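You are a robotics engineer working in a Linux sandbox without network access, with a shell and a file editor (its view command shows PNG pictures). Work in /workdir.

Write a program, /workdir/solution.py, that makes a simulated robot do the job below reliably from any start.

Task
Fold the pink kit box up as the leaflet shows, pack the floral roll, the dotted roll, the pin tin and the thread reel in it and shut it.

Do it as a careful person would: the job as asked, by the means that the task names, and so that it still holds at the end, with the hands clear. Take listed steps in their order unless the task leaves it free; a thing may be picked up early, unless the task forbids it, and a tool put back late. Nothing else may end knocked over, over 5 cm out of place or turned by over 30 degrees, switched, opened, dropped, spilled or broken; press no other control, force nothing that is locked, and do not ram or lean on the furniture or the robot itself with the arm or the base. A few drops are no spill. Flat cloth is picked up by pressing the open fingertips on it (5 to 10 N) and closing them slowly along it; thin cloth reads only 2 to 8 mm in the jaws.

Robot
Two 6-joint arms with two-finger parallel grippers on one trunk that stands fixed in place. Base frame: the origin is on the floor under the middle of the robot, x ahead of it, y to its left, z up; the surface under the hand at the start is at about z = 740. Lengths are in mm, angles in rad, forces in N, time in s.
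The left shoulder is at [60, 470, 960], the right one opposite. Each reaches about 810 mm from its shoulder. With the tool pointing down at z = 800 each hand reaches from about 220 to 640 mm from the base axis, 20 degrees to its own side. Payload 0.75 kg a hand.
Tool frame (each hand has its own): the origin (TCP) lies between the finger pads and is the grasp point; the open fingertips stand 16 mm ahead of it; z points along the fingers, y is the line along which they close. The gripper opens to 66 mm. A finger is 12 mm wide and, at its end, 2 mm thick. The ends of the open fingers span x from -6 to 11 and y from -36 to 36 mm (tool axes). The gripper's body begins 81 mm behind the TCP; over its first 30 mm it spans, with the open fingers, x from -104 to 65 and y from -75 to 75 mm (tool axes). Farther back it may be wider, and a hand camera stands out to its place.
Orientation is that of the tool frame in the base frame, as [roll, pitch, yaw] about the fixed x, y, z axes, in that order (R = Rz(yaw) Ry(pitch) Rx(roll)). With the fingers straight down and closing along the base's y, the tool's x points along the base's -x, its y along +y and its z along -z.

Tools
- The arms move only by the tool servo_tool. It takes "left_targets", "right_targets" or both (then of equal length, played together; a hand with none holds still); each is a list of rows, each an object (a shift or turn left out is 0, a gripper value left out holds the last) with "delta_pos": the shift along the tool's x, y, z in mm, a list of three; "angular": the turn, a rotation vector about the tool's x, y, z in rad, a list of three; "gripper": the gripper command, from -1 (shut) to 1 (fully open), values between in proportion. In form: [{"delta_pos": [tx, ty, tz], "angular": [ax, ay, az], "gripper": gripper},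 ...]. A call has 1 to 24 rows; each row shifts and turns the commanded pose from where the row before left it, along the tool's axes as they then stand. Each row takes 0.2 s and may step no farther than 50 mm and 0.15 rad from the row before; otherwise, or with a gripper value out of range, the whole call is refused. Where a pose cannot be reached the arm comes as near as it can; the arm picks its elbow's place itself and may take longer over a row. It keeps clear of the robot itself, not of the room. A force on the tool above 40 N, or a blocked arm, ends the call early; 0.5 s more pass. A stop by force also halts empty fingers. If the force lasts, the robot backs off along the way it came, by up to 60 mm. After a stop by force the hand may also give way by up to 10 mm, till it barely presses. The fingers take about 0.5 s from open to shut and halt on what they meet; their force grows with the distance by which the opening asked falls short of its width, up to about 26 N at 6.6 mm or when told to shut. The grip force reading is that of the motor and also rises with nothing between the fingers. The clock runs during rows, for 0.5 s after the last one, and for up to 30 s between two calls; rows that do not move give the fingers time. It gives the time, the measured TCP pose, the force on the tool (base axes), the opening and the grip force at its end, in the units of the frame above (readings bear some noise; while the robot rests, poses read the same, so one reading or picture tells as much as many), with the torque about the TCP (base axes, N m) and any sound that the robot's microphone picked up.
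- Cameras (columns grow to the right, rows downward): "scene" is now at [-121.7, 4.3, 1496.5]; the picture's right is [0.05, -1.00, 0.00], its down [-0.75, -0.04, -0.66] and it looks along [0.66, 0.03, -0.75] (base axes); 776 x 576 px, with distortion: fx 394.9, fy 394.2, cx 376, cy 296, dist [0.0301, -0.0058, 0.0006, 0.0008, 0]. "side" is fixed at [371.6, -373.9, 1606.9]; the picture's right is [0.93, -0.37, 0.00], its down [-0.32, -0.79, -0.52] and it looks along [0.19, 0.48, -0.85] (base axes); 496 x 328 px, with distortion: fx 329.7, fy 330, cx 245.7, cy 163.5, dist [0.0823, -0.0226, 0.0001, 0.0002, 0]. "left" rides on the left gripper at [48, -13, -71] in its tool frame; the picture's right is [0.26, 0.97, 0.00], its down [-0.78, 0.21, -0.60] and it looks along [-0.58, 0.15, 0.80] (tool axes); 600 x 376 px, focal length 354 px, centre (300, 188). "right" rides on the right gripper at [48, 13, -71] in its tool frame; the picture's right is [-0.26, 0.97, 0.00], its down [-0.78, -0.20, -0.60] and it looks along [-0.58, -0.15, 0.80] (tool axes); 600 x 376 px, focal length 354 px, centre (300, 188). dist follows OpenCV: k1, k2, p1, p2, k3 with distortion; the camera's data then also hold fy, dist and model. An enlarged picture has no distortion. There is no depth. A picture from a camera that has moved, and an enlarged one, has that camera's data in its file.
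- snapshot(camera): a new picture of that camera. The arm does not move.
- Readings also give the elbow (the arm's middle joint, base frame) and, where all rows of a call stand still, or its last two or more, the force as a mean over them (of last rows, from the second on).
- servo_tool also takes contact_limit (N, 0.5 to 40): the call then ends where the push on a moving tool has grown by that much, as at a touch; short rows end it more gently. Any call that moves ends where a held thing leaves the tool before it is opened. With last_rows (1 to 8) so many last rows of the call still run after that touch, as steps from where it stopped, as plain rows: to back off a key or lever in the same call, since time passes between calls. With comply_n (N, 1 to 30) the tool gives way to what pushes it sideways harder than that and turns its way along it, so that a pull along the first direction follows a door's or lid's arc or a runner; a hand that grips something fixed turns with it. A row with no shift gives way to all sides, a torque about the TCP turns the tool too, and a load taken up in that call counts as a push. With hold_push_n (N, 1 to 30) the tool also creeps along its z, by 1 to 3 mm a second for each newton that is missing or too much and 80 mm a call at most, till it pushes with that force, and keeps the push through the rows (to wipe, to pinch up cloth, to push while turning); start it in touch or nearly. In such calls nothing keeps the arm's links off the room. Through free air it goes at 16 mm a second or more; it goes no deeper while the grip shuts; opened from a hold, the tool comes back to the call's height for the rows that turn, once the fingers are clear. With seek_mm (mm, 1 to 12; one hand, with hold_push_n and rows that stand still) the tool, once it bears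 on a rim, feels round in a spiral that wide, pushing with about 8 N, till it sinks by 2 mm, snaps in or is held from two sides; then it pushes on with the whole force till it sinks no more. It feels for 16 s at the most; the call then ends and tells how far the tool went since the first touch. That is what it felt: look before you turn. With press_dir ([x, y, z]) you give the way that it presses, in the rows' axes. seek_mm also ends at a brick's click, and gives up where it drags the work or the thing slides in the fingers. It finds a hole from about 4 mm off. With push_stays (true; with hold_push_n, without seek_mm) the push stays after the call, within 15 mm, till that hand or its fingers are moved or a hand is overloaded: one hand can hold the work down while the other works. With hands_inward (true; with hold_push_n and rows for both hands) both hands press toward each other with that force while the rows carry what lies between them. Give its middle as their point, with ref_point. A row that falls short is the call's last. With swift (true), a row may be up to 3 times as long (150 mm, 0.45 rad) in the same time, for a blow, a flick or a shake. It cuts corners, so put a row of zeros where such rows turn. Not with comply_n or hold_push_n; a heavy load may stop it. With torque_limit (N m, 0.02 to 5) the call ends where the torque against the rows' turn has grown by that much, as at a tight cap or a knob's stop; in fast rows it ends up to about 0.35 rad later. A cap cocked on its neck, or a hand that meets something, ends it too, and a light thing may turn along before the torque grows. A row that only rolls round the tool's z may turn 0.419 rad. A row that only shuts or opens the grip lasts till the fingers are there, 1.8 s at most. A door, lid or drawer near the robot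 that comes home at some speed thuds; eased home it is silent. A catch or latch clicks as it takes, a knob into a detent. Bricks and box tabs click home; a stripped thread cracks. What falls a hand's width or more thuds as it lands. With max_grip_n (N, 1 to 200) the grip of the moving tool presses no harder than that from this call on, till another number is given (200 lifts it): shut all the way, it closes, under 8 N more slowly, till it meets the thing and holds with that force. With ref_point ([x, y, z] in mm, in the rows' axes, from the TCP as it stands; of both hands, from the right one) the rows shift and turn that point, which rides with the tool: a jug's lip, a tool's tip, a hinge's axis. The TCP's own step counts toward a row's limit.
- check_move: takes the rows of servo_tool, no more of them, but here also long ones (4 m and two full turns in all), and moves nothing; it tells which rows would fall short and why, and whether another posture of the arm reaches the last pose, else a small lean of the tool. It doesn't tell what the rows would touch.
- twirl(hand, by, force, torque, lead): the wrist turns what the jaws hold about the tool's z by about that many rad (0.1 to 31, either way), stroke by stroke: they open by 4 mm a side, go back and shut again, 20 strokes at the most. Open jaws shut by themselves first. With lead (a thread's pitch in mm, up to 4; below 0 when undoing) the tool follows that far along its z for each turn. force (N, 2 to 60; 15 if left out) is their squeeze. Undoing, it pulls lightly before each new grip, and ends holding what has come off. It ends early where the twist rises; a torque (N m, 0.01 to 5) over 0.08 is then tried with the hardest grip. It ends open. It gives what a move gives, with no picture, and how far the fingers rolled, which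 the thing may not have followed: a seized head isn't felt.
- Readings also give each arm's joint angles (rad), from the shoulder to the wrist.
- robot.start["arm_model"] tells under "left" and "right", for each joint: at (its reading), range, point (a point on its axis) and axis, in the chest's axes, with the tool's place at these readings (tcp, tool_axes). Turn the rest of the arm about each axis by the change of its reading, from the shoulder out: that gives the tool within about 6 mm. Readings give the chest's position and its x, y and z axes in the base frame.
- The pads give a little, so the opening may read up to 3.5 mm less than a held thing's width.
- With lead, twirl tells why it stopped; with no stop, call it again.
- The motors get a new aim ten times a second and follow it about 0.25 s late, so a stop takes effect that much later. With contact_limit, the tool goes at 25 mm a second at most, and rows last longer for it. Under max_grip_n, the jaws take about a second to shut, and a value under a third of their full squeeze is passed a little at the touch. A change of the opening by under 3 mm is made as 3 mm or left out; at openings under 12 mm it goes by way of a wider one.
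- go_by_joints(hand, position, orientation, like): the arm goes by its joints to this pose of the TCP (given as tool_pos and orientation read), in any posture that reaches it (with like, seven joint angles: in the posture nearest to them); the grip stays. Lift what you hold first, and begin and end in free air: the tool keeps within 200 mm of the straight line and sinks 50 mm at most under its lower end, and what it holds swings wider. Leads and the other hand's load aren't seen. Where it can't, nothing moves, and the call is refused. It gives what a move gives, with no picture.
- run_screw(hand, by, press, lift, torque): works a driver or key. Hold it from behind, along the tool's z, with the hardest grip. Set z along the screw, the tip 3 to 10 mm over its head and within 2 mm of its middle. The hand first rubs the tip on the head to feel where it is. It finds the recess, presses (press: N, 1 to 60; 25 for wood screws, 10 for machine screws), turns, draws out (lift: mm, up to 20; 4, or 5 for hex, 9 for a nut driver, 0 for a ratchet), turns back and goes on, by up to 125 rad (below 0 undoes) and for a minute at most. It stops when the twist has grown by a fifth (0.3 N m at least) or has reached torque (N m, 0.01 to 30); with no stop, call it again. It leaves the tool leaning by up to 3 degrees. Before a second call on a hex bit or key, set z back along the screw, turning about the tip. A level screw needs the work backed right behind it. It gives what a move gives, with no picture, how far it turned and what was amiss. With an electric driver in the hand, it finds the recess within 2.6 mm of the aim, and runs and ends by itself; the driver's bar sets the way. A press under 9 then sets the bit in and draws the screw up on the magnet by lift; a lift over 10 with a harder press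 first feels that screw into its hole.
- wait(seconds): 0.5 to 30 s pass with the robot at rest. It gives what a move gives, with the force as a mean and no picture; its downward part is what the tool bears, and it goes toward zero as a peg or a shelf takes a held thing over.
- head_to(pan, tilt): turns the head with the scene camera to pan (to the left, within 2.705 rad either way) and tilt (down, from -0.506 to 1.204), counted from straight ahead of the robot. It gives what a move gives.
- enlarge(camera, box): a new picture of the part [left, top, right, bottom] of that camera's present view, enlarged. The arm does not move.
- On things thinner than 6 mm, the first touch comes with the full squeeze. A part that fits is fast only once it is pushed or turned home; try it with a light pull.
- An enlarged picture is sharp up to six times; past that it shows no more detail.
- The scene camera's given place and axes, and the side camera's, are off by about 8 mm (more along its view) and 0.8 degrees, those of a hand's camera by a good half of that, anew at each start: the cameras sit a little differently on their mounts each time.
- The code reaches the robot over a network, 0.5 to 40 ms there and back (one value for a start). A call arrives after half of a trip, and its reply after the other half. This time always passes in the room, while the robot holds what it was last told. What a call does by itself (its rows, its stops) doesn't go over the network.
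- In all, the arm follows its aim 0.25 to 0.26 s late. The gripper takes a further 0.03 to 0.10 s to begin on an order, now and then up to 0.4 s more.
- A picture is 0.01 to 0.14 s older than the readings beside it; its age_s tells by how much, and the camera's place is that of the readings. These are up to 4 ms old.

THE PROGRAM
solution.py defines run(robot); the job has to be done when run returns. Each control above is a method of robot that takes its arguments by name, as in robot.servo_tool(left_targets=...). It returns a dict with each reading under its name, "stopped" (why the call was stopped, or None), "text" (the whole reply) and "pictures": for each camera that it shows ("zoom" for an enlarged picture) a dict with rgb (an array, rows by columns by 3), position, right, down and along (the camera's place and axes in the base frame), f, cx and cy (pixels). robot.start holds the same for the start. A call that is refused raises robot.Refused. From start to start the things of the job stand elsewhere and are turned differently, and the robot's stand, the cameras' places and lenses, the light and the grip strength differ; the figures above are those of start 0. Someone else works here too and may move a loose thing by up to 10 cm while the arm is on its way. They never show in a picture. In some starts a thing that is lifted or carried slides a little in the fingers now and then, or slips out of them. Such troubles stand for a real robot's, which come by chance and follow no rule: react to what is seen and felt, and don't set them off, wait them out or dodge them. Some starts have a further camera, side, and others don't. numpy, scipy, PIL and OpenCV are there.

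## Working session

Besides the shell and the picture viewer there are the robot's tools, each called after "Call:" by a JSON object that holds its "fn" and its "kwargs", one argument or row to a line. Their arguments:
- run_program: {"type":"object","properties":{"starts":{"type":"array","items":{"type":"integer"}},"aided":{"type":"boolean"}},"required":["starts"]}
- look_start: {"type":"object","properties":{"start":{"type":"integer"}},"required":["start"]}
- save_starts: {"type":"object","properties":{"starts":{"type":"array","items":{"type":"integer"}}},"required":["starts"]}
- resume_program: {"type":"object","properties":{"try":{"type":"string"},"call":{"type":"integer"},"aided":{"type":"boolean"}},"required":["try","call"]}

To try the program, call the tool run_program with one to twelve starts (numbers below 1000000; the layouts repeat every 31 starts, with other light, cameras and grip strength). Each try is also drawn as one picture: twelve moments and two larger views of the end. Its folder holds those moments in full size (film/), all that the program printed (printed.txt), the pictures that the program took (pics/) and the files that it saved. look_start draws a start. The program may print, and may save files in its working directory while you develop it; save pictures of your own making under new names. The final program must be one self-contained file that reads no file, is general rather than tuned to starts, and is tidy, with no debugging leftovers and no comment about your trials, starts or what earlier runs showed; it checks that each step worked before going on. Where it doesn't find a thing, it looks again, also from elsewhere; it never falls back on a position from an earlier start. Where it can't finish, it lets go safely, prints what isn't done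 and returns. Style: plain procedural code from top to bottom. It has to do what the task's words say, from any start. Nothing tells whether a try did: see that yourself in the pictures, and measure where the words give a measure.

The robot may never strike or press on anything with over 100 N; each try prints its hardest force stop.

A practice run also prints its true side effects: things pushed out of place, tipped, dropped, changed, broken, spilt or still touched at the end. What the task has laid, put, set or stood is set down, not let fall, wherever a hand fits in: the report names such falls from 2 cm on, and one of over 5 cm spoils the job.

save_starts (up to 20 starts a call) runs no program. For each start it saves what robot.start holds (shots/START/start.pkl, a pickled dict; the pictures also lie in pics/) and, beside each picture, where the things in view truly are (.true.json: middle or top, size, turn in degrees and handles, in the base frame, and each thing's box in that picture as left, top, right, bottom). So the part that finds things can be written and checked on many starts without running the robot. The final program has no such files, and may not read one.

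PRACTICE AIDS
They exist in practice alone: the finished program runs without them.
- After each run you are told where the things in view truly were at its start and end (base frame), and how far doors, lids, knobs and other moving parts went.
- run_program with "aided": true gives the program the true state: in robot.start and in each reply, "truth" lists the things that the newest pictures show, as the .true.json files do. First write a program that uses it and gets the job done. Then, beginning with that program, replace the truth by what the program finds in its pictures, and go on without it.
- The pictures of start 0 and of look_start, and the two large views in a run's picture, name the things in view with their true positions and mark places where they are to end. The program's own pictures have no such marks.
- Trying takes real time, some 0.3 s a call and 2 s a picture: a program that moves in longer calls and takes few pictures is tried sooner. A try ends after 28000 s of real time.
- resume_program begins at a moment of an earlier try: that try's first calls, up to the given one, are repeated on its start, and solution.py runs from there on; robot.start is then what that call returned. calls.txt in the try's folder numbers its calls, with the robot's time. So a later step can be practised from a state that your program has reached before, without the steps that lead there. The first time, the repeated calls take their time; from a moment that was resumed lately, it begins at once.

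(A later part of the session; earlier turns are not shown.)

```bash
cd /workdir; cat src/a_core.py src/b_box.py
```

```text
"""Fold the pink kit box, pack the four things in it and shut it.

Lengths are in mm and forces in N. Joint angles and the box's yaw are in rad, all other angles in degrees.
The box's own axes are u (along its front) and v (from its front to its back)."""
import re
from types import SimpleNamespace

import cv2
import numpy as np
from scipy import ndimage as ndi
from scipy.linalg import block_diag
from scipy.optimize import least_squares
from scipy.spatial.transform import Rotation

rad, deg = np.radians, np.degrees
S = SimpleNamespace()       # what is known of the robot and the room


class Unfinished(Exception):
    """A step of the job could not be done."""


class Stopped(Exception):
    """A motion did not go as planned."""


# ---------------------------------------------------------------- geometry

UP = np.array([0., 0., 1.])
TABLE = 740.


def rotv(w):
    return cv2.Rodrigues(np.asarray(w, float))[0]


def logv(R):
    return Rotation.from_matrix(R).as_rotvec()


def ry(a):
    c, s = np.cos(a), np.sin(a)
    return np.array([[c, 0, s], [0, 1, 0], [-s, 0, c]])


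def rz(a):
    c, s = np.cos(a), np.sin(a)
    return np.array([[c, -s, 0], [s, c, 0], [0, 0, 1]])


def wrap(a):
    return (a + np.pi) % (2 * np.pi) - np.pi


def norm(v):
    return np.linalg.norm(v, axis=-1)


def heading(az):
    return np.array([np.cos(rad(az)), np.sin(rad(az)), 0])


def azimuth(v):
    return deg(np.arctan2(v[1], v[0]))


def down(yaw, tilt=0., toward=0.):
    """Fingers down, closing along the azimuth yaw + 90, then tipped to point toward an azimuth."""
    return rotv(rad(tilt) * heading(toward - 90)) @ rz(rad(yaw)) @ np.diag([-1., 1, -1])


def ramp(a, b, pace):
    return np.linspace(a, b, int(abs(b - a) / pace) + 2)[1:]


def through(points, pace):
    """Fill in a list of parameter rows; pace is the largest change per row for each parameter."""
    points = np.array(points, float)
    rows = [points[0]]
        n = int(np.max(abs(b - a)[:len(pace)] / pace)) + 1
        rows += [a + (b - a) * k / n for k in range(1, n + 1)]
    return rows


# ---------------------------------------------------------------- the arms

HANDS = ('left', 'right')
SIGN = {'left': 1, 'right': -1}
UPPER, FORE, HAND, CRANK = 305.94, 300.0, 199.8, 0.1974
LIMITS = np.array([[-3.05, 3.05], [-1.81, 1.22], [0.035, 3.10], [-3.05, 3.05], [-1.83, 2.19], [-3.05, 3.05]])
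GAIN = np.array([85, 250, 220, 45, 70, 20.])        # joint stiffness, N m / rad
PLATE_X, PLATE_Z = 180., 860.                       # front edge of the plate that carries the arms
TIP = np.array([2.5, 0, 16.])                       # between the fingertips, in the tool frame
NO_FORCE = np.zeros(6)
IMPOSSIBLE = 10.                                    # a cost from here on rules a choice out
HULL = np.array([[15, 76, -74], [-15, 76, -74], [15, -76, -74], [-15, -76, -74], [0, 76, -99], [0, -76, -99], [62, 0, -82],
                 [-105, 21, -115], [-105, -21, -115], [-80, 0, -96], [30, 0, -200], [-30, 0, -200], [0, 30, -200], [0, -30, -200]])
PALM = np.array([[0, 55, -87, 27], [0, -55, -87, 27], [0, 0, -87, 30], [50, 0, -82, 22], [-82, 0, -117, 36], [-40, 0, -115, 30],
                 [0, 0, -120, 48], [0, 0, -165, 45], [0, 0, -205, 45]])

# The calibration vector: per hand six joint offsets and its camera's shift and turn, then those of the scene camera.
FIRST = {'left': 0, 'right': 12, 'scene': 24}
DOUBT = np.r_[([.03] * 6 + [3.5, 3.5, 8] + [.006] * 3) * 2, 6, 6, 12, [.01] * 3]


def other(h):
    return 'left' if h == 'right' else 'right'


def shoulder(h):
    return np.array([60., 470. * SIGN[h], 960.])


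def offset(h):
    return S.cal[FIRST[h]:FIRST[h] + 6]


def links(h, q):
    """Tool position and rotation, elbow and wrist for the joint angles q."""
    F = rz(q[0]) @ ry(q[1] + q[2])
    R = F @ rz(q[3]) @ ry(q[4]) @ rz(q[5])
    elbow = shoulder(h) + UPPER * (rz(q[0]) @ ry(q[1] + CRANK))[:, 2]
    wrist = elbow + FORE * F[:, 2]
    return wrist + HAND * R[:, 2], R, elbow, wrist


def fk(h, q):
    return links(h, q)[:2]


def jacobian(h, q):
    p, R, e, w = links(h, q)
    s, A = shoulder(h), rz(q[0])
    F = A @ ry(q[1] + q[2])
    axes = np.array([UP, A[:, 1], A[:, 1], F[:, 2], (F @ rz(q[3]))[:, 1], R[:, 2]])
    return np.c_[np.cross(axes, p - np.array([s, s, e, w, w, w])), axes].T


def ik(h, p, R, seed=None):
    """Joint angles for a pose: nearest to the seed, or with the wrist unwound."""
    d = p - HAND * R[:, 2] - shoulder(h)
    waist = np.arctan2(d[1], d[0])
    bend = np.arccos(np.clip((d @ d - UPPER ** 2 - FORE ** 2) / (2 * UPPER * FORE), -1, 0.995))
    lift = np.arctan2(np.hypot(d[0], d[1]), d[2]) - np.arctan2(FORE * np.sin(bend), UPPER + FORE * np.cos(bend))
    M = (rz(waist) @ ry(lift + bend)).T @ R
    w = np.array([np.arctan2(M[1, 2], M[0, 2]), np.arccos(np.clip(M[2, 2], -1, 1)), np.arctan2(M[2, 1], -M[2, 0])])
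    if seed is not None:
        both = [seed[3:] + wrap(x - seed[3:]) for x in (w, w * [1, -1, 1] + [np.pi, 0, np.pi])]
        w = min(both, key=lambda x: np.abs(x - seed[3:]).sum())
    return np.r_[waist, lift - CRANK, bend + CRANK, w]


def strain(h, poses):
    """How awkward a run of poses is for an arm; impossible where it is out of reach or meets the plate or the leaflet."""
    q, worst = None, 0.
    front, right, left = S.leaflet
    for p, R in (x[:2] for x in poses):
        q = ik(h, p, R, q)
        reach = norm(p - HAND * R[:, 2] - shoulder(h))
        x, y, z = (p + HULL @ R.T).T
        inside = max(np.minimum(PLATE_X - x, PLATE_Z + 15 - z).max(), np.min([x - front, y - right, left - y], 0).max(), reach - 597)
        beyond = max(np.max(LIMITS[:, 0] + .05 - q), np.max(q - LIMITS[:, 1] + .05), .12 - q[4], inside / 100)
        awkward = abs(q[5]) + max(0, reach - 560) / 20 + 5 * max(0, .3 - q[4], q[1] - LIMITS[1, 1] + .2)
        worst = max(worst, IMPOSSIBLE + beyond if beyond > 0 else awkward)
    return worst


def balls(h, q, width=0., fingers_only=False):
    """An arm as a set of balls: middle and radius."""
    p, R, e, w = links(h, q)
    hand = [[TIP[0], side * (width / 2 + 1 + .22 * s), TIP[2] - s, 7 + .33 * s] for s in (3, 13, 25, 40, 58) for side in (1, -1)]
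    hand = np.array(hand) if fingers_only else np.vstack([hand, PALM])
    arm = [np.r_[a + (b - a) * t, 42] for a, b in ((w, e), (e, shoulder(h))) for t in np.linspace(.15, 1, 7) if not fingers_only]
    return np.vstack([np.c_[p + hand[:, :3] @ R.T, hand[:, 3]]] + arm)


def gap(h, poses):
    """The least room that a run of poses leaves to the other arm."""
    theirs = balls(other(h), S.aim[other(h)] + offset(other(h)), opening(other(h)))
    mine = np.vstack([balls(h, ik(h, *x[:2])) for x in poses])
    return np.min(norm(mine[:, None, :3] - theirs[:, :3]) - mine[:, 3:] - theirs[:, 3])


def joints(h):
    """The six joint readings, made to agree with the finer reading of the tool's position."""
    s = -SIGN[h]
    q = np.array(S.r[h + '_joint angles'])[[0, 1, 3, 4, 5, 6]] * [s, 1, 1, s, 1, s]
    return q + np.linalg.pinv(jacobian(h, q)[:3]) @ (S.r[h + '_tool_pos'] - fk(h, q)[0])


def pose(h):
    """Where the tool is."""
    return fk(h, joints(h) + offset(h))


def aimed(h):
    """Where the tool was last meant to be."""
    return fk(h, S.aim[h] + offset(h))


def opening(h):
    return S.r[h + '_opening']


def lead(h, q, way, wrench):
    """How far the command must run ahead of soft joints, for friction, sag and a wanted wrench."""
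    (p, R, e, w), J, s = links(h, q), jacobian(h, q), shoulder(h)
    pivots, sag = np.array([s, s, e, w, w, w]), np.zeros(6)
    for last, mass, at in ((1, .8, s + (e - s) * .65), (3, .9, (e + w) / 2), (5, .75, p + R @ [-15, 0, -115])):
        sag[:last + 1] += np.sum(J[3:].T * np.cross(at - pivots, [0, 0, -9.81e-3 * mass]), 1)[:last + 1]
    friction = way * ([5, 4, 7.5, 2.5, 1.8, 4.3] + abs(sag) * [0, 1.15, .2, 0, 0, 0])
    return (friction - sag * [0, 2.6, 3.4, 10, 12, 0] + [0, 0, 0, 0, 2, 0] + J.T @ wrench / GAIN) / 1000


# ---------------------------------------------------------------- motion

def call(name, **arguments):
    try:
        reply = getattr(S.robot, name)(**arguments)
    except S.robot.Refused as refusal:
        debug('REFUSED', name, refusal)  #D
        raise Stopped(str(refusal))
    listen(name, reply)  #D
    if 'left_tool_pos' in reply:
        S.r = reply
    S.clicks += str(reply.get('heard')).count('click')
    return reply


def take_over(hands=HANDS):
    """Plan on from where the arms are, and make that their own commanded pose."""
    for h in hands:
        S.aim[h], S.cmd[h] = joints(h), joints(h)
        S.way[h], S.wrench[h], S.trim[h] = np.zeros(6), NO_FORCE, np.zeros(3)
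        S.adrift.discard(h)
    for h in hands:
        q = S.aim[h] + lead(h, S.aim[h], S.way[h], NO_FORCE)
        p, R = fk(h, q)
        try:
            call('go_by_joints', hand=h, position=p.tolist(), orientation=Rotation.from_matrix(R).as_euler('xyz').tolist(),
                 like=list(S.r[h + '_joint angles']))
            S.cmd[h] = q
        except Stopped:
            pass


def step(p, R, wrench=NO_FORCE, width=None):
    """One row of a path: a tool pose, the wrench that the tool is to exert there, and the jaws' opening."""
    return np.asarray(p, float), R, wrench, width


def touch(at, R, force=(0, 0, 0), width=None, tip=TIP):
    """The step that has a point of the tool at a place, exerting a force."""
    return step(at - R @ tip, R, np.r_[force, np.cross(R @ tip, force)], width)


def command(h, row):
    """The joint angles to command for a step."""
    p, R, wrench, _ = row
    q = ik(h, p, R, S.aim[h] + offset(h)) - offset(h)
    change = q - S.aim[h]
    if wrench.any():
        load = np.clip(jacobian(h, q).T @ wrench / 2000, -1, 1)
        S.way[h] = np.clip(load + change / .002, np.maximum(load, 0) - 1, np.minimum(load, 0) + 1)
    else:
        S.way[h] = np.clip(S.way[h] + change / 4e-4, -1, 1)
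    S.aim[h], S.wrench[h] = q, wrench
    q = ik(h, p + S.trim[h], R, q + offset(h)) - offset(h)
    return q + lead(h, q, S.way[h], wrench)


def rows_for(paths, still):
    """The rows of servo_tool for a path of one hand or both, and the step that each row belongs to."""
    rows, steps = {h: [] for h in paths}, []
    for i in range(max(map(len, paths.values())) + still):
        wanted = {h: path[min(i, len(path) - 1)] for h, path in paths.items()}
        moves, parts = {}, 1
        for h in paths:
            before, S.cmd[h] = S.cmd[h], command(h, wanted[h])
            (p0, R0), (p1, R1) = fk(h, before), fk(h, S.cmd[h])
            d, w = moves[h] = R0.T @ (p1 - p0), logv(R0.T @ R1)
            parts = max(parts, int(max(norm(d) / 49, norm(w) / .147, abs(S.cmd[h] - before).max() / .22)) + 1)
        steps += [i] * parts
        for h, (d, w) in moves.items():
            for k in range(parts):
                rows[h].append({'delta_pos': (rotv(-w * k / parts) @ d / parts).tolist(), 'angular': (w / parts).tolist()})
            if wanted[h][3] is not None:
                rows[h][-parts]['gripper'] = float(np.clip(wanted[h][3] / 33 - 1, -1, 1))
    return rows, steps


def play(paths, still=0, resumes=4, **options):
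    """Run a path for one hand or both. Card that comes away from between the fingers is no reason to stop."""
    audit(paths)  #D
    loaded = any(S.wrench[h].any() for h in paths) or S.adrift & set(paths)
    rows, steps = rows_for(paths, still)
    for i in range(0, len(steps), 24):
        reply = call('servo_tool', **{h + '_targets': rows[h][i:i + 24] for h in rows}, **options)
        why = reply['stopped']
        if 'out of reach' in reply['text']:
            S.adrift |= set(rows)
            why = why or ('the arm fell short' if i + 24 < len(steps) - still else None)
        if not why:
            continue
        debug('STOP', why)  #D
        rest, trims = {h: [step(*aimed(h), S.wrench[h])] for h in HANDS}, dict(S.trim)
        take_over()
        row = re.search(r'row (\d+)', why)
        if 'held thing' not in why or S.carrying or not row or not resumes:
            raise Stopped(why)
        done = steps[min(i + int(row[1]), len(steps) - 1)]
        rest.update({h: path[min(done, len(path) - 1):] for h, path in paths.items()})
        S.trim = trims
        return play(rest, still, resumes - 1, **options)
    for h in rows:
        (p, R), (p1, R1) = pose(h), aimed(h)
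        if norm(p1 - p) > (12 if h in S.adrift and not loaded and not S.wrench[h].any() else 40) or norm(logv(R.T @ R1)) > .25:
            debug('ASTRAY', h, p, p1)  #D
            take_over()
            raise Stopped('the arm did not follow')


def line(a, b, pace=35., wrench=NO_FORCE):
    w = logv(a[1].T @ b[1])
    n = int(max(norm(b[0] - a[0]) / pace, norm(w) / .12)) + 1
    return [step(a[0] + (b[0] - a[0]) * t, a[1] @ rotv(w * t), wrench) for t in np.arange(1, n + 1) / n]


def go(h, goal, pace=35., still=0):
    play({h: line(aimed(h), goal, pace)}, still)


def jaws(h, width, still=2, **options):
    play({h: [step(*aimed(h), S.wrench[h], width)]}, still, **options)


def route(h, goal, height, width):
    """A path up to a free height, across with the wrist unwinding, and down to the goal."""
    here, (p, R) = aimed(h), goal[:2]
    a, b = np.r_[here[0][:2], max(TABLE + height, here[0][2])], np.r_[p[:2], max(TABLE + height, p[2])]
    qa, qb = ik(h, a, here[1], S.aim[h] + offset(h)), ik(h, b, R)
    n = int(max(norm(b - a) / 42, norm((qb - qa)[3:]) / .135)) + 1
    across = [step(a + (b - a) * t, fk(h, qa + (qb - qa) * t)[1], width=width) for t in np.arange(1, n + 1) / n]
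    return line(here, (a, here[1])) + across + line((b, R), (p, R), 30)


def travel(h, goal, height=110., width=None, still=0):
    take_over(S.adrift & {h})
    S.trim[h] = np.zeros(3)
    play({h: route(h, goal, height, width)}, still)


def trim(h):
    """Take up what the tool lacks of its aim in free air."""
    S.trim[h] = S.trim[h] + np.clip(aimed(h)[0] - pose(h)[0], -6, 6)


def raised(goal, rise):
    return goal[0] + rise * UP, goal[1]


def lift_off(h, rise=80, width=None):
    """Take the load off, open the jaws if told, and rise."""
    p, R = aimed(h)
    unload = [step(p, R, S.wrench[h] * k) for k in (.6, .3, 0)] + [step(p, R, width=width)] * (3 if width else 0)
    play({h: unload + line((p, R), (p + rise * UP, R), 20)})


def back_off():
    """After a stop: each hand that is down at the work lets go and draws back."""
    S.carrying = False
    for h in HANDS:
        for _ in range(3):
            try:
                p, R = aimed(h)
                if p[2] < TABLE + 100:
                    play({h: [step(p, R, width=min(66, opening(h) + 18))]}, 2, max_grip_n=200)
                    go(h, (p - 25 * R[:, 2], R), 10)
                    go(h, (np.r_[(p - 25 * R[:, 2])[:2], TABLE + 125], R), 15)
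                break
            except Stopped:
                pass


def attempt(action, *arguments):
    """Make a move, and back off if it is stopped. Tells whether it ran through."""
    try:
        action(*arguments)
        return True
    except Stopped:
        debug('FAILED', action.__name__, sys.exc_info()[1])  #D
        back_off()
        return False


def park(*hands, height=110.):
    """Put hands aside, out of each other's way and out of the scene camera's view."""
    take_over(S.adrift & set(hands or HANDS))
    goals = {h: (np.array([310., 440. if h == 'left' else -330., 930.]), down(0)) for h in hands or HANDS}
    paths = {h: route(h, goal, height, 66) for h, goal in goals.items() if norm(aimed(h)[0] - goal[0]) > 15}
    for h in paths:
        S.trim[h] = np.zeros(3)
    if paths:
        play(paths)


# ---------------------------------------------------------------- the box

CARD = 3.
SIDES = ('left side', 'right side')


def mirrored(half):
    return half + [(-u, v) for u, v in half[::-1]]


def box_panels():
    """Each panel's parent, a point of its crease, its outward direction and its outline, all on the flat blank."""
    panels = {
        'base': (None, (0, 0), (0, 0), mirrored([(101.5, -76.5), (101.5, 76.5)])),
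        'front wall': ('base', (0, -76.5), (0, -1), mirrored([(103, -76.5), (103, -121.5)])),
        'wall top': ('front wall', (0, -121.5), (0, -1), mirrored([(99.5, -121.5), (99.3, -128.4)])),
        'inner wall': ('wall top', (0, -128.4), (0, -1),
                       mirrored([(99.3, -128.4), (97, -172.3), (75, -172.3), (73, -175), (40, -175), (38, -172.3)])),
        'back wall': ('base', (0, 76.5), (0, 1), mirrored([(102.3, 76.5), (102.3, 121.4)])),
        'lid': ('back wall', (0, 121.4), (0, 1), mirrored([(98.7, 121.4), (98.7, 264.7)])),
        'lid flap': ('lid', (0, 264.7), (0, 1), mirrored([(92.4, 264.7), (81, 301.5)]))}
    halves = {
        'side': ('base', (101.5, 0), (1, 0), [(101.5, -74.6), (147.2, -74.6), (147.2, 74.6), (101.5, 74.6)]),
        'front ear': ('side', (125, -73.2), (0, -1), [(105.7, -73.2), (105.7, -132.5), (135.7, -132.5), (145.6, -112.5), (145.6, -73.2)]),
        'back ear': ('side', (125, 73.2), (0, 1), [(105.7, 73.2), (105.7, 126), (135.7, 126), (145.6, 106.5), (145.6, 73.2)]),
        'lid wing': ('lid', (97.3, 207), (1, 0), [(97.3, 130), (105, 131), (120, 144.5), (135, 169), (135, 245), (97.3, 259)])}
    for half, s in (('left ', -1), ('right ', 1)):
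        for name, (parent, pivot, out, outline) in halves.items():
            flipped = [(s * u, v) for u, v in [pivot, out] + outline]
            panels[half + name] = (half + parent if parent == 'side' else parent, flipped[0], flipped[1], flipped[2:])
    return panels


PANELS = box_panels()
NAMES = list(PANELS)


def lineage(name):
    """A panel and those that it hangs on."""
    return [name] + lineage(PANELS[name][0]) if name else []


CARRIES = np.array([[name in lineage(child) for child in NAMES] for name in NAMES])


def placed(name, angles=None, box=None):
    """Rotation and shift that take a panel from the flat blank (z = 0 in the card's middle) to where it is."""
    parent, pivot, out, _ = PANELS[name]
    if parent is None:
        box = S.box if box is None else box
        return rz(box[2]), np.array([box[0], box[1], TABLE + CARD / 2])
    R, t = placed(parent, angles, box)
    turn, pivot = rotv(rad((angles or {}).get(name, S.ang[name])) * np.array([out[1], -out[0], 0.])), np.r_[pivot, 0.]
    return R @ turn, t + R @ (pivot - turn @ pivot)


def outlines(angles=None, box=None):
    """The corners of each panel, where they are."""
    frames = [placed(name, angles, box) for name in NAMES]
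    return [t + np.array(PANELS[name][3]) @ R[:, :2].T for name, (R, t) in zip(NAMES, frames)]


def along(u, v, z=0.):
    """A direction given in the box's axes."""
    return rz(S.box[2]) @ [u, v, z]


def spot(u, v, z=0.):
    """A point given in the box's axes, z above the table."""
    return np.r_[S.box[:2], TABLE] + along(u, v, z)


def blank_map():
    """Which panel lies where on the flat blank, counted from 1, at four cells to the mm."""
    cells = np.zeros((2000, 1280), 'uint8')
    slots = [[(s * 38, -67.5), (s * 75, -67.5), (s * 75, -72), (s * 38, -72)] for s in (1, -1)]
    for k, outline in list(enumerate((x[3] for x in PANELS.values()), 1)) + [(0, slot) for slot in slots]:
        cv2.fillPoly(cells, [np.round((np.array(outline) + [160, 185]) * 4).astype('i4')], k)
    return cells


BLANK = blank_map()


def panel_at(points):
    cell = np.clip((points + [160, 185]) * 4 + .5, 0, [1279, 1999]).astype(int)
    return BLANK[cell[..., 1], cell[..., 0]]


def rim_points():
    """Points round both faces of all panels: their panel, place and outward direction, and whether the card is cut there."""
    rows = []
    for k, (_, _, _, outline) in enumerate(PANELS.values()):
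        outline = np.array(outline, float)
        turning = np.sign(cv2.contourArea(outline.astype('f4'), True))
        for a, b in zip(outline, np.roll(outline, -1, 0)):
            length = norm(b - a)
            u, v = (b - a) / length
            for s in np.linspace(2.5, length - 2.5, int(length / 4.5)):
                rows += [[k, a[0] + s * u, a[1] + s * v, z, turning * v, -turning * u, 0] for z in (CARD / 2, -CARD / 2)]
    rows = np.array(rows)
    return SimpleNamespace(panel=rows[:, 0].astype(int), place=rows[:, 1:4], out=rows[:, 4:],
                           cut=panel_at(rows[:, 1:3] + 1.5 * rows[:, 4:6]) == 0)


RIM = rim_points()


def rim_now(frames):
    """Where the rim points are, their outward directions, and the normals of their faces."""
    R, t = np.array([x[0] for x in frames])[RIM.panel], np.array([x[1] for x in frames])[RIM.panel]
    return t + np.einsum('nij,nj->ni', R, RIM.place), np.einsum('nij,nj->ni', R, RIM.out), R[:, :, 2] * np.sign(RIM.place[:, 2:])


def cast(eye, rays, frames):
    """For each ray, the panel that it meets first (-1 for none), and whether that is pink there and not a cut edge."""
    depth, panel, pink = np.full(len(rays), np.inf), np.full(len(rays), -1), np.zeros(len(rays), bool)
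    for k, (R, t) in enumerate(frames):
        e, d = (eye - t) @ R, rays @ R
        s = (np.copysign(CARD / 2, e[2]) * np.array([[1], [0], [-1]]) - e[2]) / (d[:, 2] + 1e-9)
        cells = panel_at(e[:2] + s[..., None] * d[:, :2])
        first = np.where((cells == k + 1) & (s > 0), s, np.inf).min(0)
        nearer = first < depth
        depth[nearer], panel[nearer], pink[nearer] = first[nearer], k, cells[0, nearer] > 0
    return panel, pink
```

```bash
cd /workdir; cat src/c_see.py src/y_run.py src/z_dbg.py src/mk.py
```

```text
# ---------------------------------------------------------------- pictures

def axes_of(picture):
    u, _, v = np.linalg.svd(np.stack([picture['right'], picture['down'], picture['along']], 1))
    return u @ v


def view_of(picture, camera):
    """A picture with its colours measured against the table's grey, and the arms as they stood."""
    rgb = cv2.GaussianBlur(picture['rgb'].astype('f4'), (0, 0), .8) + 4
    red, blue = np.log(rgb[..., 0] / rgb[..., 1]), np.log(rgb[..., 2] / rgb[..., 1])
    grey = (abs(red - .02) < .15) & (abs(blue + .15) < .2) & (rgb[..., 1] > 65)
    tint = (np.median(red[grey]), np.median(blue[grey])) if grey.mean() > .03 else (.01, -.15)
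    red, blue = red - tint[0], blue - tint[1]
    return SimpleNamespace(
        camera=camera, q=joints(camera) if camera in HANDS else None, p=np.array(picture['position'], float), R=axes_of(picture),
        focal=np.array([picture['f'], picture.get('fy') or picture['f']]), centre=np.array([picture['cx'], picture['cy']]),
        size=np.array(red.shape[::-1]), red=red, blue=blue, light=rgb.max(2), flush=rgb[..., 0] - np.exp(tint[0]) * rgb[..., 1],
        pink=np.clip((red - .12) / .16, 0, 1).astype('f4') * (red < .85) * (blue > -.24),
        arms=np.vstack([balls(h, joints(h) + offset(h), opening(h), h == camera) for h in HANDS]))


def eye(view, cal=None):
    """Where a picture was really taken from."""
    x = (S.cal if cal is None else cal)[FIRST[view.camera]:]
    if view.camera == 'scene':
        return view.p + view.R @ x[:3], view.R @ rotv(x[3:6])
    (p, R), (seat, axes) = fk(view.camera, view.q + x[:6]), S.seat[view.camera]
    return p + R @ (seat + axes @ x[6:9]), R @ axes @ rotv(x[9:12])


def project(view, points, at=None):
    p, R = at or eye(view)
    seen = (points - p) @ R
    return seen[..., :2] / np.maximum(seen[..., 2:], 1) * view.focal + view.centre


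def rays_of(view, pixels, at=None):
    return np.c_[(pixels - view.centre) / view.focal, np.ones(len(pixels))] @ (at or eye(view))[1].T


def sample(image, pixels):
    return ndi.map_coordinates(image, [pixels[..., 1], pixels[..., 0]], order=1, mode='nearest')


def in_frame(view, pixels):
    return ((pixels > 5) & (pixels < view.size - 6)).all(-1)


def hidden(p, points, arms):
    """Which points the arms or their plate hide from an eye at p."""
    length = norm(points - p)
    ahead = (points - p) / length[:, None] @ (arms[:, :3] - p).T
    covered = (ahead > 0) & (ahead < length[:, None]) & (norm(arms[:, :3] - p) ** 2 - ahead ** 2 < (arms[:, 3] + 2) ** 2)
    share = (p[2] - PLATE_Z) / (p[2] - points[:, 2])
    return covered.any(1) | (share > 0) & (p[0] + share * (points[:, 0] - p[0]) < PLATE_X + 8)


def hand_view(h):
    return view_of(call('snapshot', camera=h)['pictures'][h], h)


def scene_view(points, margin=25):
    """An enlarged picture of the scene camera that takes in the points."""
    pixels, spare = project(S.scene, points), margin * S.scene.focal[0] / 850
    low, high = np.maximum(pixels.min(0) - spare, 0), np.minimum(pixels.max(0) + spare, S.scene.size - 1)
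    return view_of(call('enlarge', camera='scene', box=[int(x) for x in (*low, *high)])['pictures']['zoom'], 'scene')


GRID = np.stack(np.meshgrid(np.arange(0, 1000, 3.), np.arange(-750, 950, 3.), [TABLE], indexing='ij'), -1)[:, :, 0]


def overview():
    return scene_view(np.array([[x, y, TABLE] for x in (220, 880) for y in (-570, 740)]), 0)


def from_above(view, *images):
    """Where on the table's grid a picture shows something, and images of it laid on that grid."""
    pixels = project(view, GRID)
    shown = in_frame(view, pixels)
    shown[shown] = ~hidden(eye(view)[0], GRID[shown], view.arms)
    return [shown] + [sample(image, pixels) for image in images]


def largest(mask):
    labels, count = ndi.label(mask)
    return labels == 1 + np.argmax(np.bincount(labels.ravel())[1:]) if count else mask


def find_room(view):
    """The table's near and right edges, and the foot of the leaflet."""
    shown, red, blue, pink = from_above(view, view.red, view.blue, view.pink)
    x, y = GRID[..., 0], GRID[..., 1]
    grey = shown & (abs(red) < .12) & (abs(blue) < .12)
    table = ndi.binary_fill_holes(largest(ndi.binary_opening(grey | shown & (pink > .5) & (x < 680), iterations=2)))
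    if table.sum() < 30000:
        raise Unfinished('the table could not be seen')
    S.near = np.median(np.where(table, x, 1e4).min(0)[abs(y[0] - 100) < 300])
    S.right = np.percentile(np.where(table, y, 1e4).min(1)[abs(x[:, 0] - 480) < 130], 25)
    warm = ndi.binary_opening(shown & (red - blue > .15) & (x < 895) & (abs(y - S.right - 590) < 550), iterations=2)
    paper = ndi.binary_propagation(warm & (x > 885), mask=warm)
    if paper.sum() > 300:
        foot = paper & (x < x[paper].min() + 80)
        S.leaflet = x[paper].min() - 5, y[foot].min() - 15, y[foot].max() + 15


# ---------------------------------------------------------------- measuring the box

def locate_box(view, yaws):
    """Search the whole table for the box's outline, as it is folded now."""
    shown, pink = from_above(view, view.pink)
    evidence = np.pad(np.where(shown, 2 * pink - 1, 0).astype('f4'), 110)
    p, best = eye(view)[0], (-np.inf, None)
    for yaw in yaws:
        shape = np.zeros((221, 221), 'f4')
        for corners in outlines(box=np.r_[S.box[:2], yaw]):
            flat = p[:2] + (corners[:, :2] - p[:2]) * (p[2] - TABLE) / (p[2] - corners[:, 2:])
            cv2.fillPoly(shape, [np.round((flat - S.box[:2]) / 3 + 110)[:, ::-1].astype('i4')], 1)
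        match = cv2.matchTemplate(evidence, 2 * shape - .5 * ndi.grey_dilation(shape, 9), cv2.TM_CCORR)
        best = max(best, (match.max(), (*GRID.reshape(-1, 3)[match.argmax(), :2], yaw)))
    S.box = np.array(best[1])


def match_rim(view, at, frames, reach, usable):
    """Rim points at which pink should end in a picture; for those where it does within reach, the pixel and its normal."""
    points, out, face = rim_now(frames)
    pixels = project(view, points, at)
    tangent = project(view, points + np.cross(face, out), at) - pixels
    normal = tangent[:, ::-1] * [1, -1] / (norm(tangent)[:, None] + 1e-9)
    normal *= np.sign(np.sum(normal * (project(view, points + out, at) - pixels), 1))[:, None]
    due = np.flatnonzero(usable & in_frame(view, pixels) & (np.sum((at[0] - points) * face, 1) > .1 * norm(at[0] - points)))
    due = due[~hidden(at[0], points[due], view.arms)]
    apart = max(1.5, round(reach / 6))
    panel, inner = cast(at[0], rays_of(view, pixels[due] - apart * normal[due], at), frames)
    outer = cast(at[0], rays_of(view, pixels[due] + (apart + .5) * normal[due], at), frames)[1]
    due = due[(panel == RIM.panel[due]) & inner & ~outer]
    steps = np.arange(-reach - 1, reach + 1.1, .5)
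    across = lambda shift: pixels[due, None] + normal[due, None] * (steps + shift)[:, None]
    flush = cv2.GaussianBlur(view.flush, (0, 0), apart / 2) if apart > 2 else view.flush
    before = sample(flush, across(-apart))
    drop = before - sample(flush, across(apart))
    edge = (drop > np.maximum(5, .4 * before)) & (sample(view.pink, across(-apart - 1)) > .5) & in_frame(view, across(0))
    edge = edge[:, 1:-1] & (drop[:, 1:-1] >= np.maximum(drop[:, :-2], drop[:, 2:]))
    shift = steps[1:-1][np.argmin(np.where(edge, abs(steps[1:-1]), np.inf), 1)]
    found = edge.any(1)
    return len(due), due[found], (pixels[due] + normal[due] * shift[:, None])[found], normal[due[found]]


def rim_misfit(view, at, frames, index, pixels, normal):
    """How far rim points lie off their edges in a picture, and how that changes with the camera, the box and its creases."""
    points = rim_now(frames)[0][index]
    arm = points - at[0]
    seen = arm @ at[1]
    pull = normal * view.focal / seen[:, 2:]
    pull = np.c_[pull, -np.sum(pull * seen[:, :2], 1) / seen[:, 2]] @ at[1].T
    creases = []
    for (R, t), (_, pivot, out, _), carried in zip(frames, PANELS.values(), CARRIES):
        swing = np.cross(R @ [out[1], -out[0], 0], points - t - R[:, :2] @ pivot)
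        creases.append(rad(1) * carried[RIM.panel[index]] * np.sum(pull * swing, 1))
    by_box = np.c_[pull[:, :2], np.cross(points - frames[0][1], pull)[:, 2], np.transpose(creases)]
    return np.sum((project(view, points, at) - pixels) * normal, 1), np.c_[-pull, np.cross(pull, arm)], by_box


def camera_slopes(view):
    """How a camera's place and turn change with the calibration."""
    p, R = eye(view)
    nudged = [eye(view, S.cal + nudge) for nudge in np.diag(DOUBT / 1000)]
    return np.array([np.r_[p1 - p, logv(R1 @ R.T)] for p1, R1 in nudged]).T / (DOUBT / 1000)


def adopt(x):
    S.cal, S.box, S.ang = x[:30].copy(), x[30:33].copy(), dict(zip(NAMES, x[33:]))


def fit_box(views, reaches, unsure=()):
    """Fit the calibration, the box's place and its creases to the edges in some pictures.

    Gives for each picture the share of due edges that agree, and what is then known of the calibration."""
    start = np.r_[S.cal, S.box, [S.ang[name] for name in NAMES], np.zeros(6 * len(views))]
    slack = [6 if name in S.bent else .2 for name in NAMES]
    wobble = [([.3] * 3 + [.0004] * 3 if view.camera == 'scene' else [.5] * 3 + [.0015] * 3) for view in views]
    prior = block_diag(S.knowledge, np.diag(np.r_[30, 30, .2, slack, np.ravel(wobble)] ** -2.))
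    usable = ~CARRIES[[NAMES.index(name) for name in unsure]].any(0)[RIM.panel]
    x, own = start.copy(), [slice(33 + len(NAMES) + 6 * k, 39 + len(NAMES) + 6 * k) for k in range(len(views))]
    for reach in reaches:
        slopes, matches = [camera_slopes(view) for view in views], {}
        for _ in range(4):
            frames, weights, pull, shares = [placed(name) for name in NAMES], prior.copy(), prior @ (x - start), []
            for k, view in enumerate(views):
                p, R = eye(view)
                at = p + x[own[k]][:3], rotv(x[own[k]][3:]) @ R
                if k not in matches:
                    matches[k] = match_rim(view, at, frames, reach, usable)
                due, index, pixels, normal = matches[k]
                misfit, by_camera, by_box = rim_misfit(view, at, frames, index, pixels, normal)
                J = np.zeros((len(index), len(x)))
                J[:, :30], J[:, 30:own[0].start], J[:, own[k]] = by_camera @ slopes[k], by_box, by_camera
                scale = max(1, reach / 4)
                weight = np.where(RIM.cut[index], .3, .08) / (scale ** 2 + misfit ** 2)
                weights += J.T @ (J * weight[:, None])
                pull += J.T @ (weight * misfit)
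                shares.append(np.sum(abs(misfit) < 1.8) / max(due, 25))
            x -= np.linalg.solve(weights, pull)
            adopt(x)
    return shares, np.linalg.inv(np.linalg.inv(weights)[:30, :30])


def search_crease(views, name, low, high):
    """The angle of a crease, out of a range, at which the box looks most like the pictures."""
    angles = np.arange(low, high + 1, 2.)
    moving = CARRIES[NAMES.index(name)][RIM.panel]
    swept = np.vstack([rim_now([placed(x, {name: a}) for x in NAMES])[0][moving] for a in angles[::4]])
    chance = np.random.default_rng(0)
    points = chance.choice(swept, 3000) + chance.normal(0, 3, (3000, 3))
    score = np.zeros(len(angles))
    for view in views:
        p, pixels = eye(view)[0], project(view, points)
        pixels = pixels[in_frame(view, pixels) & ~hidden(p, points, view.arms)]
        evidence, rays = 2 * sample(view.pink, pixels) - 1, rays_of(view, pixels)
        score += [evidence @ cast(p, rays, [placed(x, {name: a}) for x in NAMES])[1] for a in angles]
    return angles[np.argmax(score - .05 * abs(angles - S.ang[name]))]


def read_box(views, moved, reaches):
    """Update what is known of the box from pictures, of which the first must agree well; others may be left out."""
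    before = np.r_[S.cal, S.box, [S.ang[name] for name in NAMES]]
    if moved:
        fit_box(views[:1], (20, 10, 4), moved)
        S.cal = before[:30].copy()
        for name in list(moved) * min(2, len(moved)):
            S.ang[name] = search_crease(views, name, *moved[name])
    shares, knowledge = fit_box(views, reaches)
    debug('   shares', np.round(shares, 2) * 100)  #D
    if min(shares) > .45:
        S.knowledge = knowledge
        return True
    adopt(before)
    worst = int(np.argmin(shares))
    return worst > 0 and read_box(views[:worst] + views[worst + 1:], moved, reaches)


def look(moved=None, hands=(), reaches=(12, 6, 3)):
    """Measure the box anew. moved gives the creases that may have changed much, each with its range."""
    moved = moved or {}
    S.bent |= set(moved)
    for failures in range(3):
        corners = [x for name in moved for a in moved[name] for x in outlines({name: a})] + outlines()
        views = [scene_view(np.vstack(corners))] + [hand_view(h) for h in hands]
        record(views, moved, reaches)  #D
        if read_box(views, moved, reaches):
            compare(moved)  #D
            return views
        debug('LOOK FAILED', failures)  #D
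        if failures:
            back_off()
            park()
        locate_box(overview(), S.box[2] + rad(np.arange(-48, 49, 4)))
        moved = {**{name: (max(0, S.ang[name] - 40), S.ang[name] + 40) for name in NAMES if name in S.bent and failures}, **moved}
    raise Unfinished('the box could not be made out')


# ---------------------------------------------------------------- calibration

def fit_fingers(h, views):
    """Tie a hand's camera to its fingertips, whose outline is what stays dark in all its pictures."""
    light = np.max([view.light for view in views], 0)
    level = (np.median(light[:200, 150:450]) + np.median(light[300:, np.r_[:60, -60:0]])) / 2
    dark = ndi.binary_fill_holes(largest(np.pad(light < level, ((0, 1), (1, 1)), constant_values=True)))[:-1, 1:-1]
    distance = ndi.distance_transform_edt(~dark) - ndi.distance_transform_edt(dark) + np.where(dark, .5, -.5)
    back, across = np.linspace(2, 20, 6)[:, None], np.linspace(.15, .85, 5)[:, None]
    finger = np.vstack([[7.3, 35.55, 16] + back * [.25, .29, -1], [-2.35, 33, 16] + across * [9.65, 0, 0],
                        [-2.35, 33, 16] + back * [-.26, .05, -1]])
    outline, (seat, axes), i = np.vstack([finger, finger * [1, -1, 1]]), S.seat[h], FIRST[h] + 6
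    root = np.linalg.cholesky(S.knowledge).T
    def misfit(y):
        x = S.cal + y * DOUBT
        pixels = project(views[0], outline, (seat + axes @ x[i:i + 3], axes @ rotv(x[i + 3:i + 6])))
        return np.r_[sample(distance, pixels) / 1.5, root @ (y * DOUBT)]
    best = least_squares(misfit, np.zeros(30), loss='soft_l1', f_scale=2)
    debug('   fingers', h, np.abs(best.fun[:len(outline)]).mean())  #D
    if np.abs(best.fun[:len(outline)]).mean() < 1:
        J = best.jac[:len(outline)] / DOUBT
        S.cal, S.knowledge = S.cal + best.x * DOUBT, S.knowledge + J.T @ J


def viewpoints(h, target, count):
    """Poses from which a hand's camera has a good look at a point: turned as differently as can be, in the order of their roll."""
    (seat, axes), chance, found = S.seat[h], np.random.default_rng(count), []
    for _ in range(2500):
        R, distance = down(chance.uniform(-180, 180), chance.uniform(0, 45), chance.uniform(0, 360)), chance.uniform(190, 480)
        sight = R @ (axes[:, 2] - .17 * axes[:, 1])
        p = target + np.r_[chance.uniform(-40, 40, 2), 0] - sight * distance - R @ seat
        if p[2] > TABLE + 105 and sight[2] < -.45 and strain(h, [(p, R)]) < 2.3:
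            found.append((distance - 250 * sight[2] ** 2, p, R, ik(h, p, R)[3:]))
    found, chosen = [x for x in sorted(found, key=lambda x: x[0])[:70] if gap(h, [x[1:3]]) > 60], []
    while found and len(chosen) < count:
        chosen.append(max(found, key=lambda x: min([norm((x[3] - y[3]) * [1.5, 1.5, 1]) for y in chosen] or [0])))
    return [x[1:3] for x in sorted(chosen, key=lambda x: x[3][2])]


def calibrate(h, count, first=False):
    """Look at the box from several sides, to learn how an arm and the cameras really stand."""
    views, target = [], spot(0, 50)
    if first:
        target = min((spot(0, v) for v in (-60, 50, 170)), key=lambda at: abs(norm(at - shoulder(h)) - 480))
    for goal in viewpoints(h, target, count):
        if attempt(travel, h, goal, 110, 66, 2):
            views += look(hands=[h], reaches=(64, 32, 16, 8, 3) if first and len(views) < 3 else (20, 8, 3))[1:]
    if first and len(views) > 2:
        fit_fingers(h, views)
    park(h)


def survey():
    """Find the table, the leaflet and the flat blank, and calibrate on the blank."""
    call('head_to', pan=0., tilt=.95)
    play({h: route(h, (np.array([290., 520. * SIGN[h], 960.]), down(0)), 180, 66) for h in HANDS})
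    S.scene = view_of(call('snapshot', camera='scene')['pictures']['scene'], 'scene')
    view = overview()
    keep('overview', view)  #D
    find_room(view)
    locate_box(view, rad(np.arange(-180, 180, 4)))
    look(reaches=(24, 12, 6, 3))
    calibrate('left', 6, True)
    calibrate('right', 4, True)
    find_room(view)
    debug('room', S.near, S.right, S.leaflet)  #D


# ---------------------------------------------------------------- the job

def begin(robot):
    S.robot, S.r, S.clicks, S.carrying = robot, robot.start, 0, False
    S.cal, S.knowledge = np.zeros(30), np.diag(DOUBT ** -2.)
    S.box, S.ang, S.bent = np.array([400., 250., 0.]), dict.fromkeys(NAMES, 0.), set()
    S.keep = .6         # the share of a fold that the card keeps when it is let go
    S.leaflet, S.things = (np.inf, 0., 0.), {}
    S.adrift = set()    # the hands whose commanded pose fell short of what they were told
    S.cmd, S.aim, S.way, S.wrench, S.trim, S.seat = {}, {}, {}, {}, {}, {}
    for h in HANDS:
        (p, R), picture = pose(h), robot.start['pictures'][h]
        S.seat[h] = R.T @ (picture['position'] - p), R.T @ axes_of(picture)
    take_over()


STEPS = [(survey, 'finding the box'), (fold_sides, 'raising the sides'), (fold_ears, 'turning the ears in'),
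         (fold_front, 'folding the front wall'), (fold_wings, "folding the lid's wings and flap"),
         (pack, 'packing the things'), (shut_lid, 'shutting the lid')]


def run(robot):
    begin(robot)
    for k, (work, _) in enumerate(STEPS):
        try:
            work()
            checkpoint(work.__name__)  #D
        except (Unfinished, Stopped) as why:
            back_off()
            print('Gave up, as %s. Not done: %s.' % (why, ', '.join(text for _, text in STEPS[k:])))
            return
    print('The box is folded, packed and shut.')


import pickle, time, sys
np.set_printoptions(precision=1, suppress=True, linewidth=180)
G = SimpleNamespace(calls=0, truth={}, looks=0, said={}, t0=time.time(), dry=False)
def debug(*a):
    with open('log.txt', 'a') as f: print(*a, file=f)
def listen(name, r):
    G.calls += 1
    if r.get('truth') and r.get('pictures'):
        if name == 'enlarge': G.truth = {}
        G.truth.update({t['name'].replace('pink kit box ', ''): t for t in r['truth']})
    if r.get('heard'): debug('  HEARD', r['heard'])
    for l in r.get('text', '').splitlines():
        key = re.sub(r'[-0-9.]+', '', l)[:60]
        if not re.match(r'(left|right)(_| joints)|clock|chest|head|heard', l) and name in ('servo_tool', 'go_by_joints') and G.said.setdefault(key, 0) < 2:
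            G.said[key] += 1; debug('  TEXT c%d' % G.calls, l[:230])
def audit(paths): pass
def short(k): return k.replace('left ', 'L').replace('right ', 'R').replace('front ear', 'fe').replace('back ear', 'be').replace('lid wing', 'wg').replace('inner wall', 'inner').replace('front wall', 'front').replace('back wall', 'back').replace('wall top', 'top').replace('lid flap', 'flap')
def compare(moved):
    T = G.truth; b = T.get('pink kit box')
    s = 'c%d t%.0f box %.0f %.0f %.1f' % (G.calls, S.r.get('clock', 0), *S.box[:2], deg(S.box[2]))
    if b: s += ' (%+.0f %+.0f %+.0f)' % (*(S.box[:2] - b['centre'][:2]), deg(wrap(S.box[2] - rad(b['yaw']))))
    for k in NAMES:
        t = T.get(k, {}).get('now'); bad = bool(t is not None and abs(t - S.ang[k]) > 3)
        if k in moved or bad: s += ' %s=%.0f' % (short(k), S.ang[k]) + ('' if t is None else '(%.0f%s)' % (t, '!' * bad))
    debug('  ' + s)
def state(): return {k: v for k, v in vars(S).items() if k not in ('robot', 'r', 'scene')}
def slim(v):
    return SimpleNamespace(**{k: (x.astype('f2') if k in ('red', 'blue', 'light', 'flush', 'pink') else x) for k, x in vars(v).items()})
def record(views, moved, reaches):
    G.looks += 1
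    if RECORD: pickle.dump(dict(S=state(), views=[slim(v) for v in views], moved=moved, reaches=reaches, truth=G.truth), open('look%03d_%d.pkl' % (G.looks, G.calls), 'wb'))
def keep(name, view): pickle.dump(dict(S=state(), view=slim(view), truth=G.truth), open('%s_%d.pkl' % (name, G.calls), 'wb'))
def checkpoint(name):
    d = state(); d['scene'] = SimpleNamespace(**{k: x for k, x in vars(S.scene).items() if np.size(x) < 1000}); d['calls'] = G.calls; d['clock'] = S.r.get('clock', 0)
    pickle.dump(d, open('ck_%s.pkl' % name, 'wb'))
    debug('== %s done: call %d, clock %.0f, real %.0f |' % (name, G.calls, S.r.get('clock', 0), time.time() - G.t0), ' '.join('%s=%.0f' % (short(k), a) for k, a in S.ang.items() if abs(a) > 1))
BLOBS = []
def restore(robot):
    import base64, zlib
    ds = [pickle.loads(zlib.decompress(base64.b64decode(b))) for b in BLOBS]
    d = min(ds, key=lambda d: abs(d['clock'] - robot.start.get('clock', d['clock'])))
    G.calls = d.pop('calls'); d.setdefault('adrift', set()); vars(S).update(d); S.robot = robot; S.r = robot.start
    if 'left_tool_pos' not in S.r: call('wait', seconds=.5)
RECORD = 1
PEEK = 1
def true_thing(name, x):
    t = G.truth.get(name)
    return '(%+.0f %+.0f %+.0f z%.0f tilt %s)' % (*(x[:2] - t['centre'][:2]), (x[2] - t['yaw']) % 180 - 90, t['centre'][2], t['tilt']) if t else ''
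def boxed(p): return (p - spot(0, 0)) @ rz(S.box[2])
def show(h, tag, side, foot, az):
    p, R = pose(h); out = heading(az); t = deg(np.arcsin(R[:, 2] @ out)); I = footing(h, side, az, t) - foot; f = -np.array(S.r[h + '_force'])
    debug('   %s | t%.1f w%.1f g%.0f l%.0f z%.0f I(%.1f %.1f) foot %.1f' % (tag, t, opening(h), S.r[h + '_gripper_force'], -f @ out, -f[2], I @ out, I[2], foot[2] - 743))
def peek(name):
    if not PEEK or not S.robot.start.get('truth'): return
    F, t = placed(name); c = t + F[:, :2] @ PANELS[name][1]
    px = project(S.scene, c); a = 95 * S.scene.focal[0] / norm(c - S.scene.p)
    call('enlarge', camera='scene', box=[int(max(0, px[0] - 1.35 * a)), int(max(0, px[1] - a)), int(px[0] + 1.35 * a), int(px[1] + a)])
    debug('     peek c%d' % G.calls, ' '.join('%s=%.0f' % (short(k), t['now']) for k, t in sorted(G.truth.items()) if abs(t.get('now', 0)) > .9))
def note(h, tag):
    p, R = pose(h); debug('   %s w%.1f g%.0f F' % (tag, opening(h), S.r[h + '_gripper_force']), np.array(S.r[h + '_force']), 'off', p - aimed(h)[0], 'tip', boxed(p + R @ TIP))
    peek('wall top' if S.ang['lid flap'] < 20 else 'lid flap')
def guarded(f):
    def g(robot):
        import traceback
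        try: f(robot)
        except Exception: debug(traceback.format_exc()[-900:]); print('CRASH')
    return g
"""mk.py [extra.py] [ck.pkl] [final]  -> ../solution.py"""
import sys,glob,base64,zlib,ast,re
final='final' in sys.argv
files=sorted(glob.glob('/workdir/src/[a-y]_*.py'))+([] if final else ['/workdir/src/z_dbg.py'])+[a for a in sys.argv[1:] if a.endswith('.py')]
src=''.join(open(f).read() for f in files)
if final: src=''.join(l for l in src.splitlines(True) if not l.rstrip().endswith('#D')).rstrip()+'\n'
if not final: src+='run=guarded(run)\n'
for a in sys.argv[1:]:
    if a.endswith('.pkl'): src+='BLOBS.append(%r)\n'%base64.b64encode(zlib.compress(open(a,'rb').read()))
    if '=' in a: src+=a+'\n'
ast.parse(src); open('/workdir/src/built.py' if 'lib' in sys.argv else '/workdir/solution.py','w').write(src)
```

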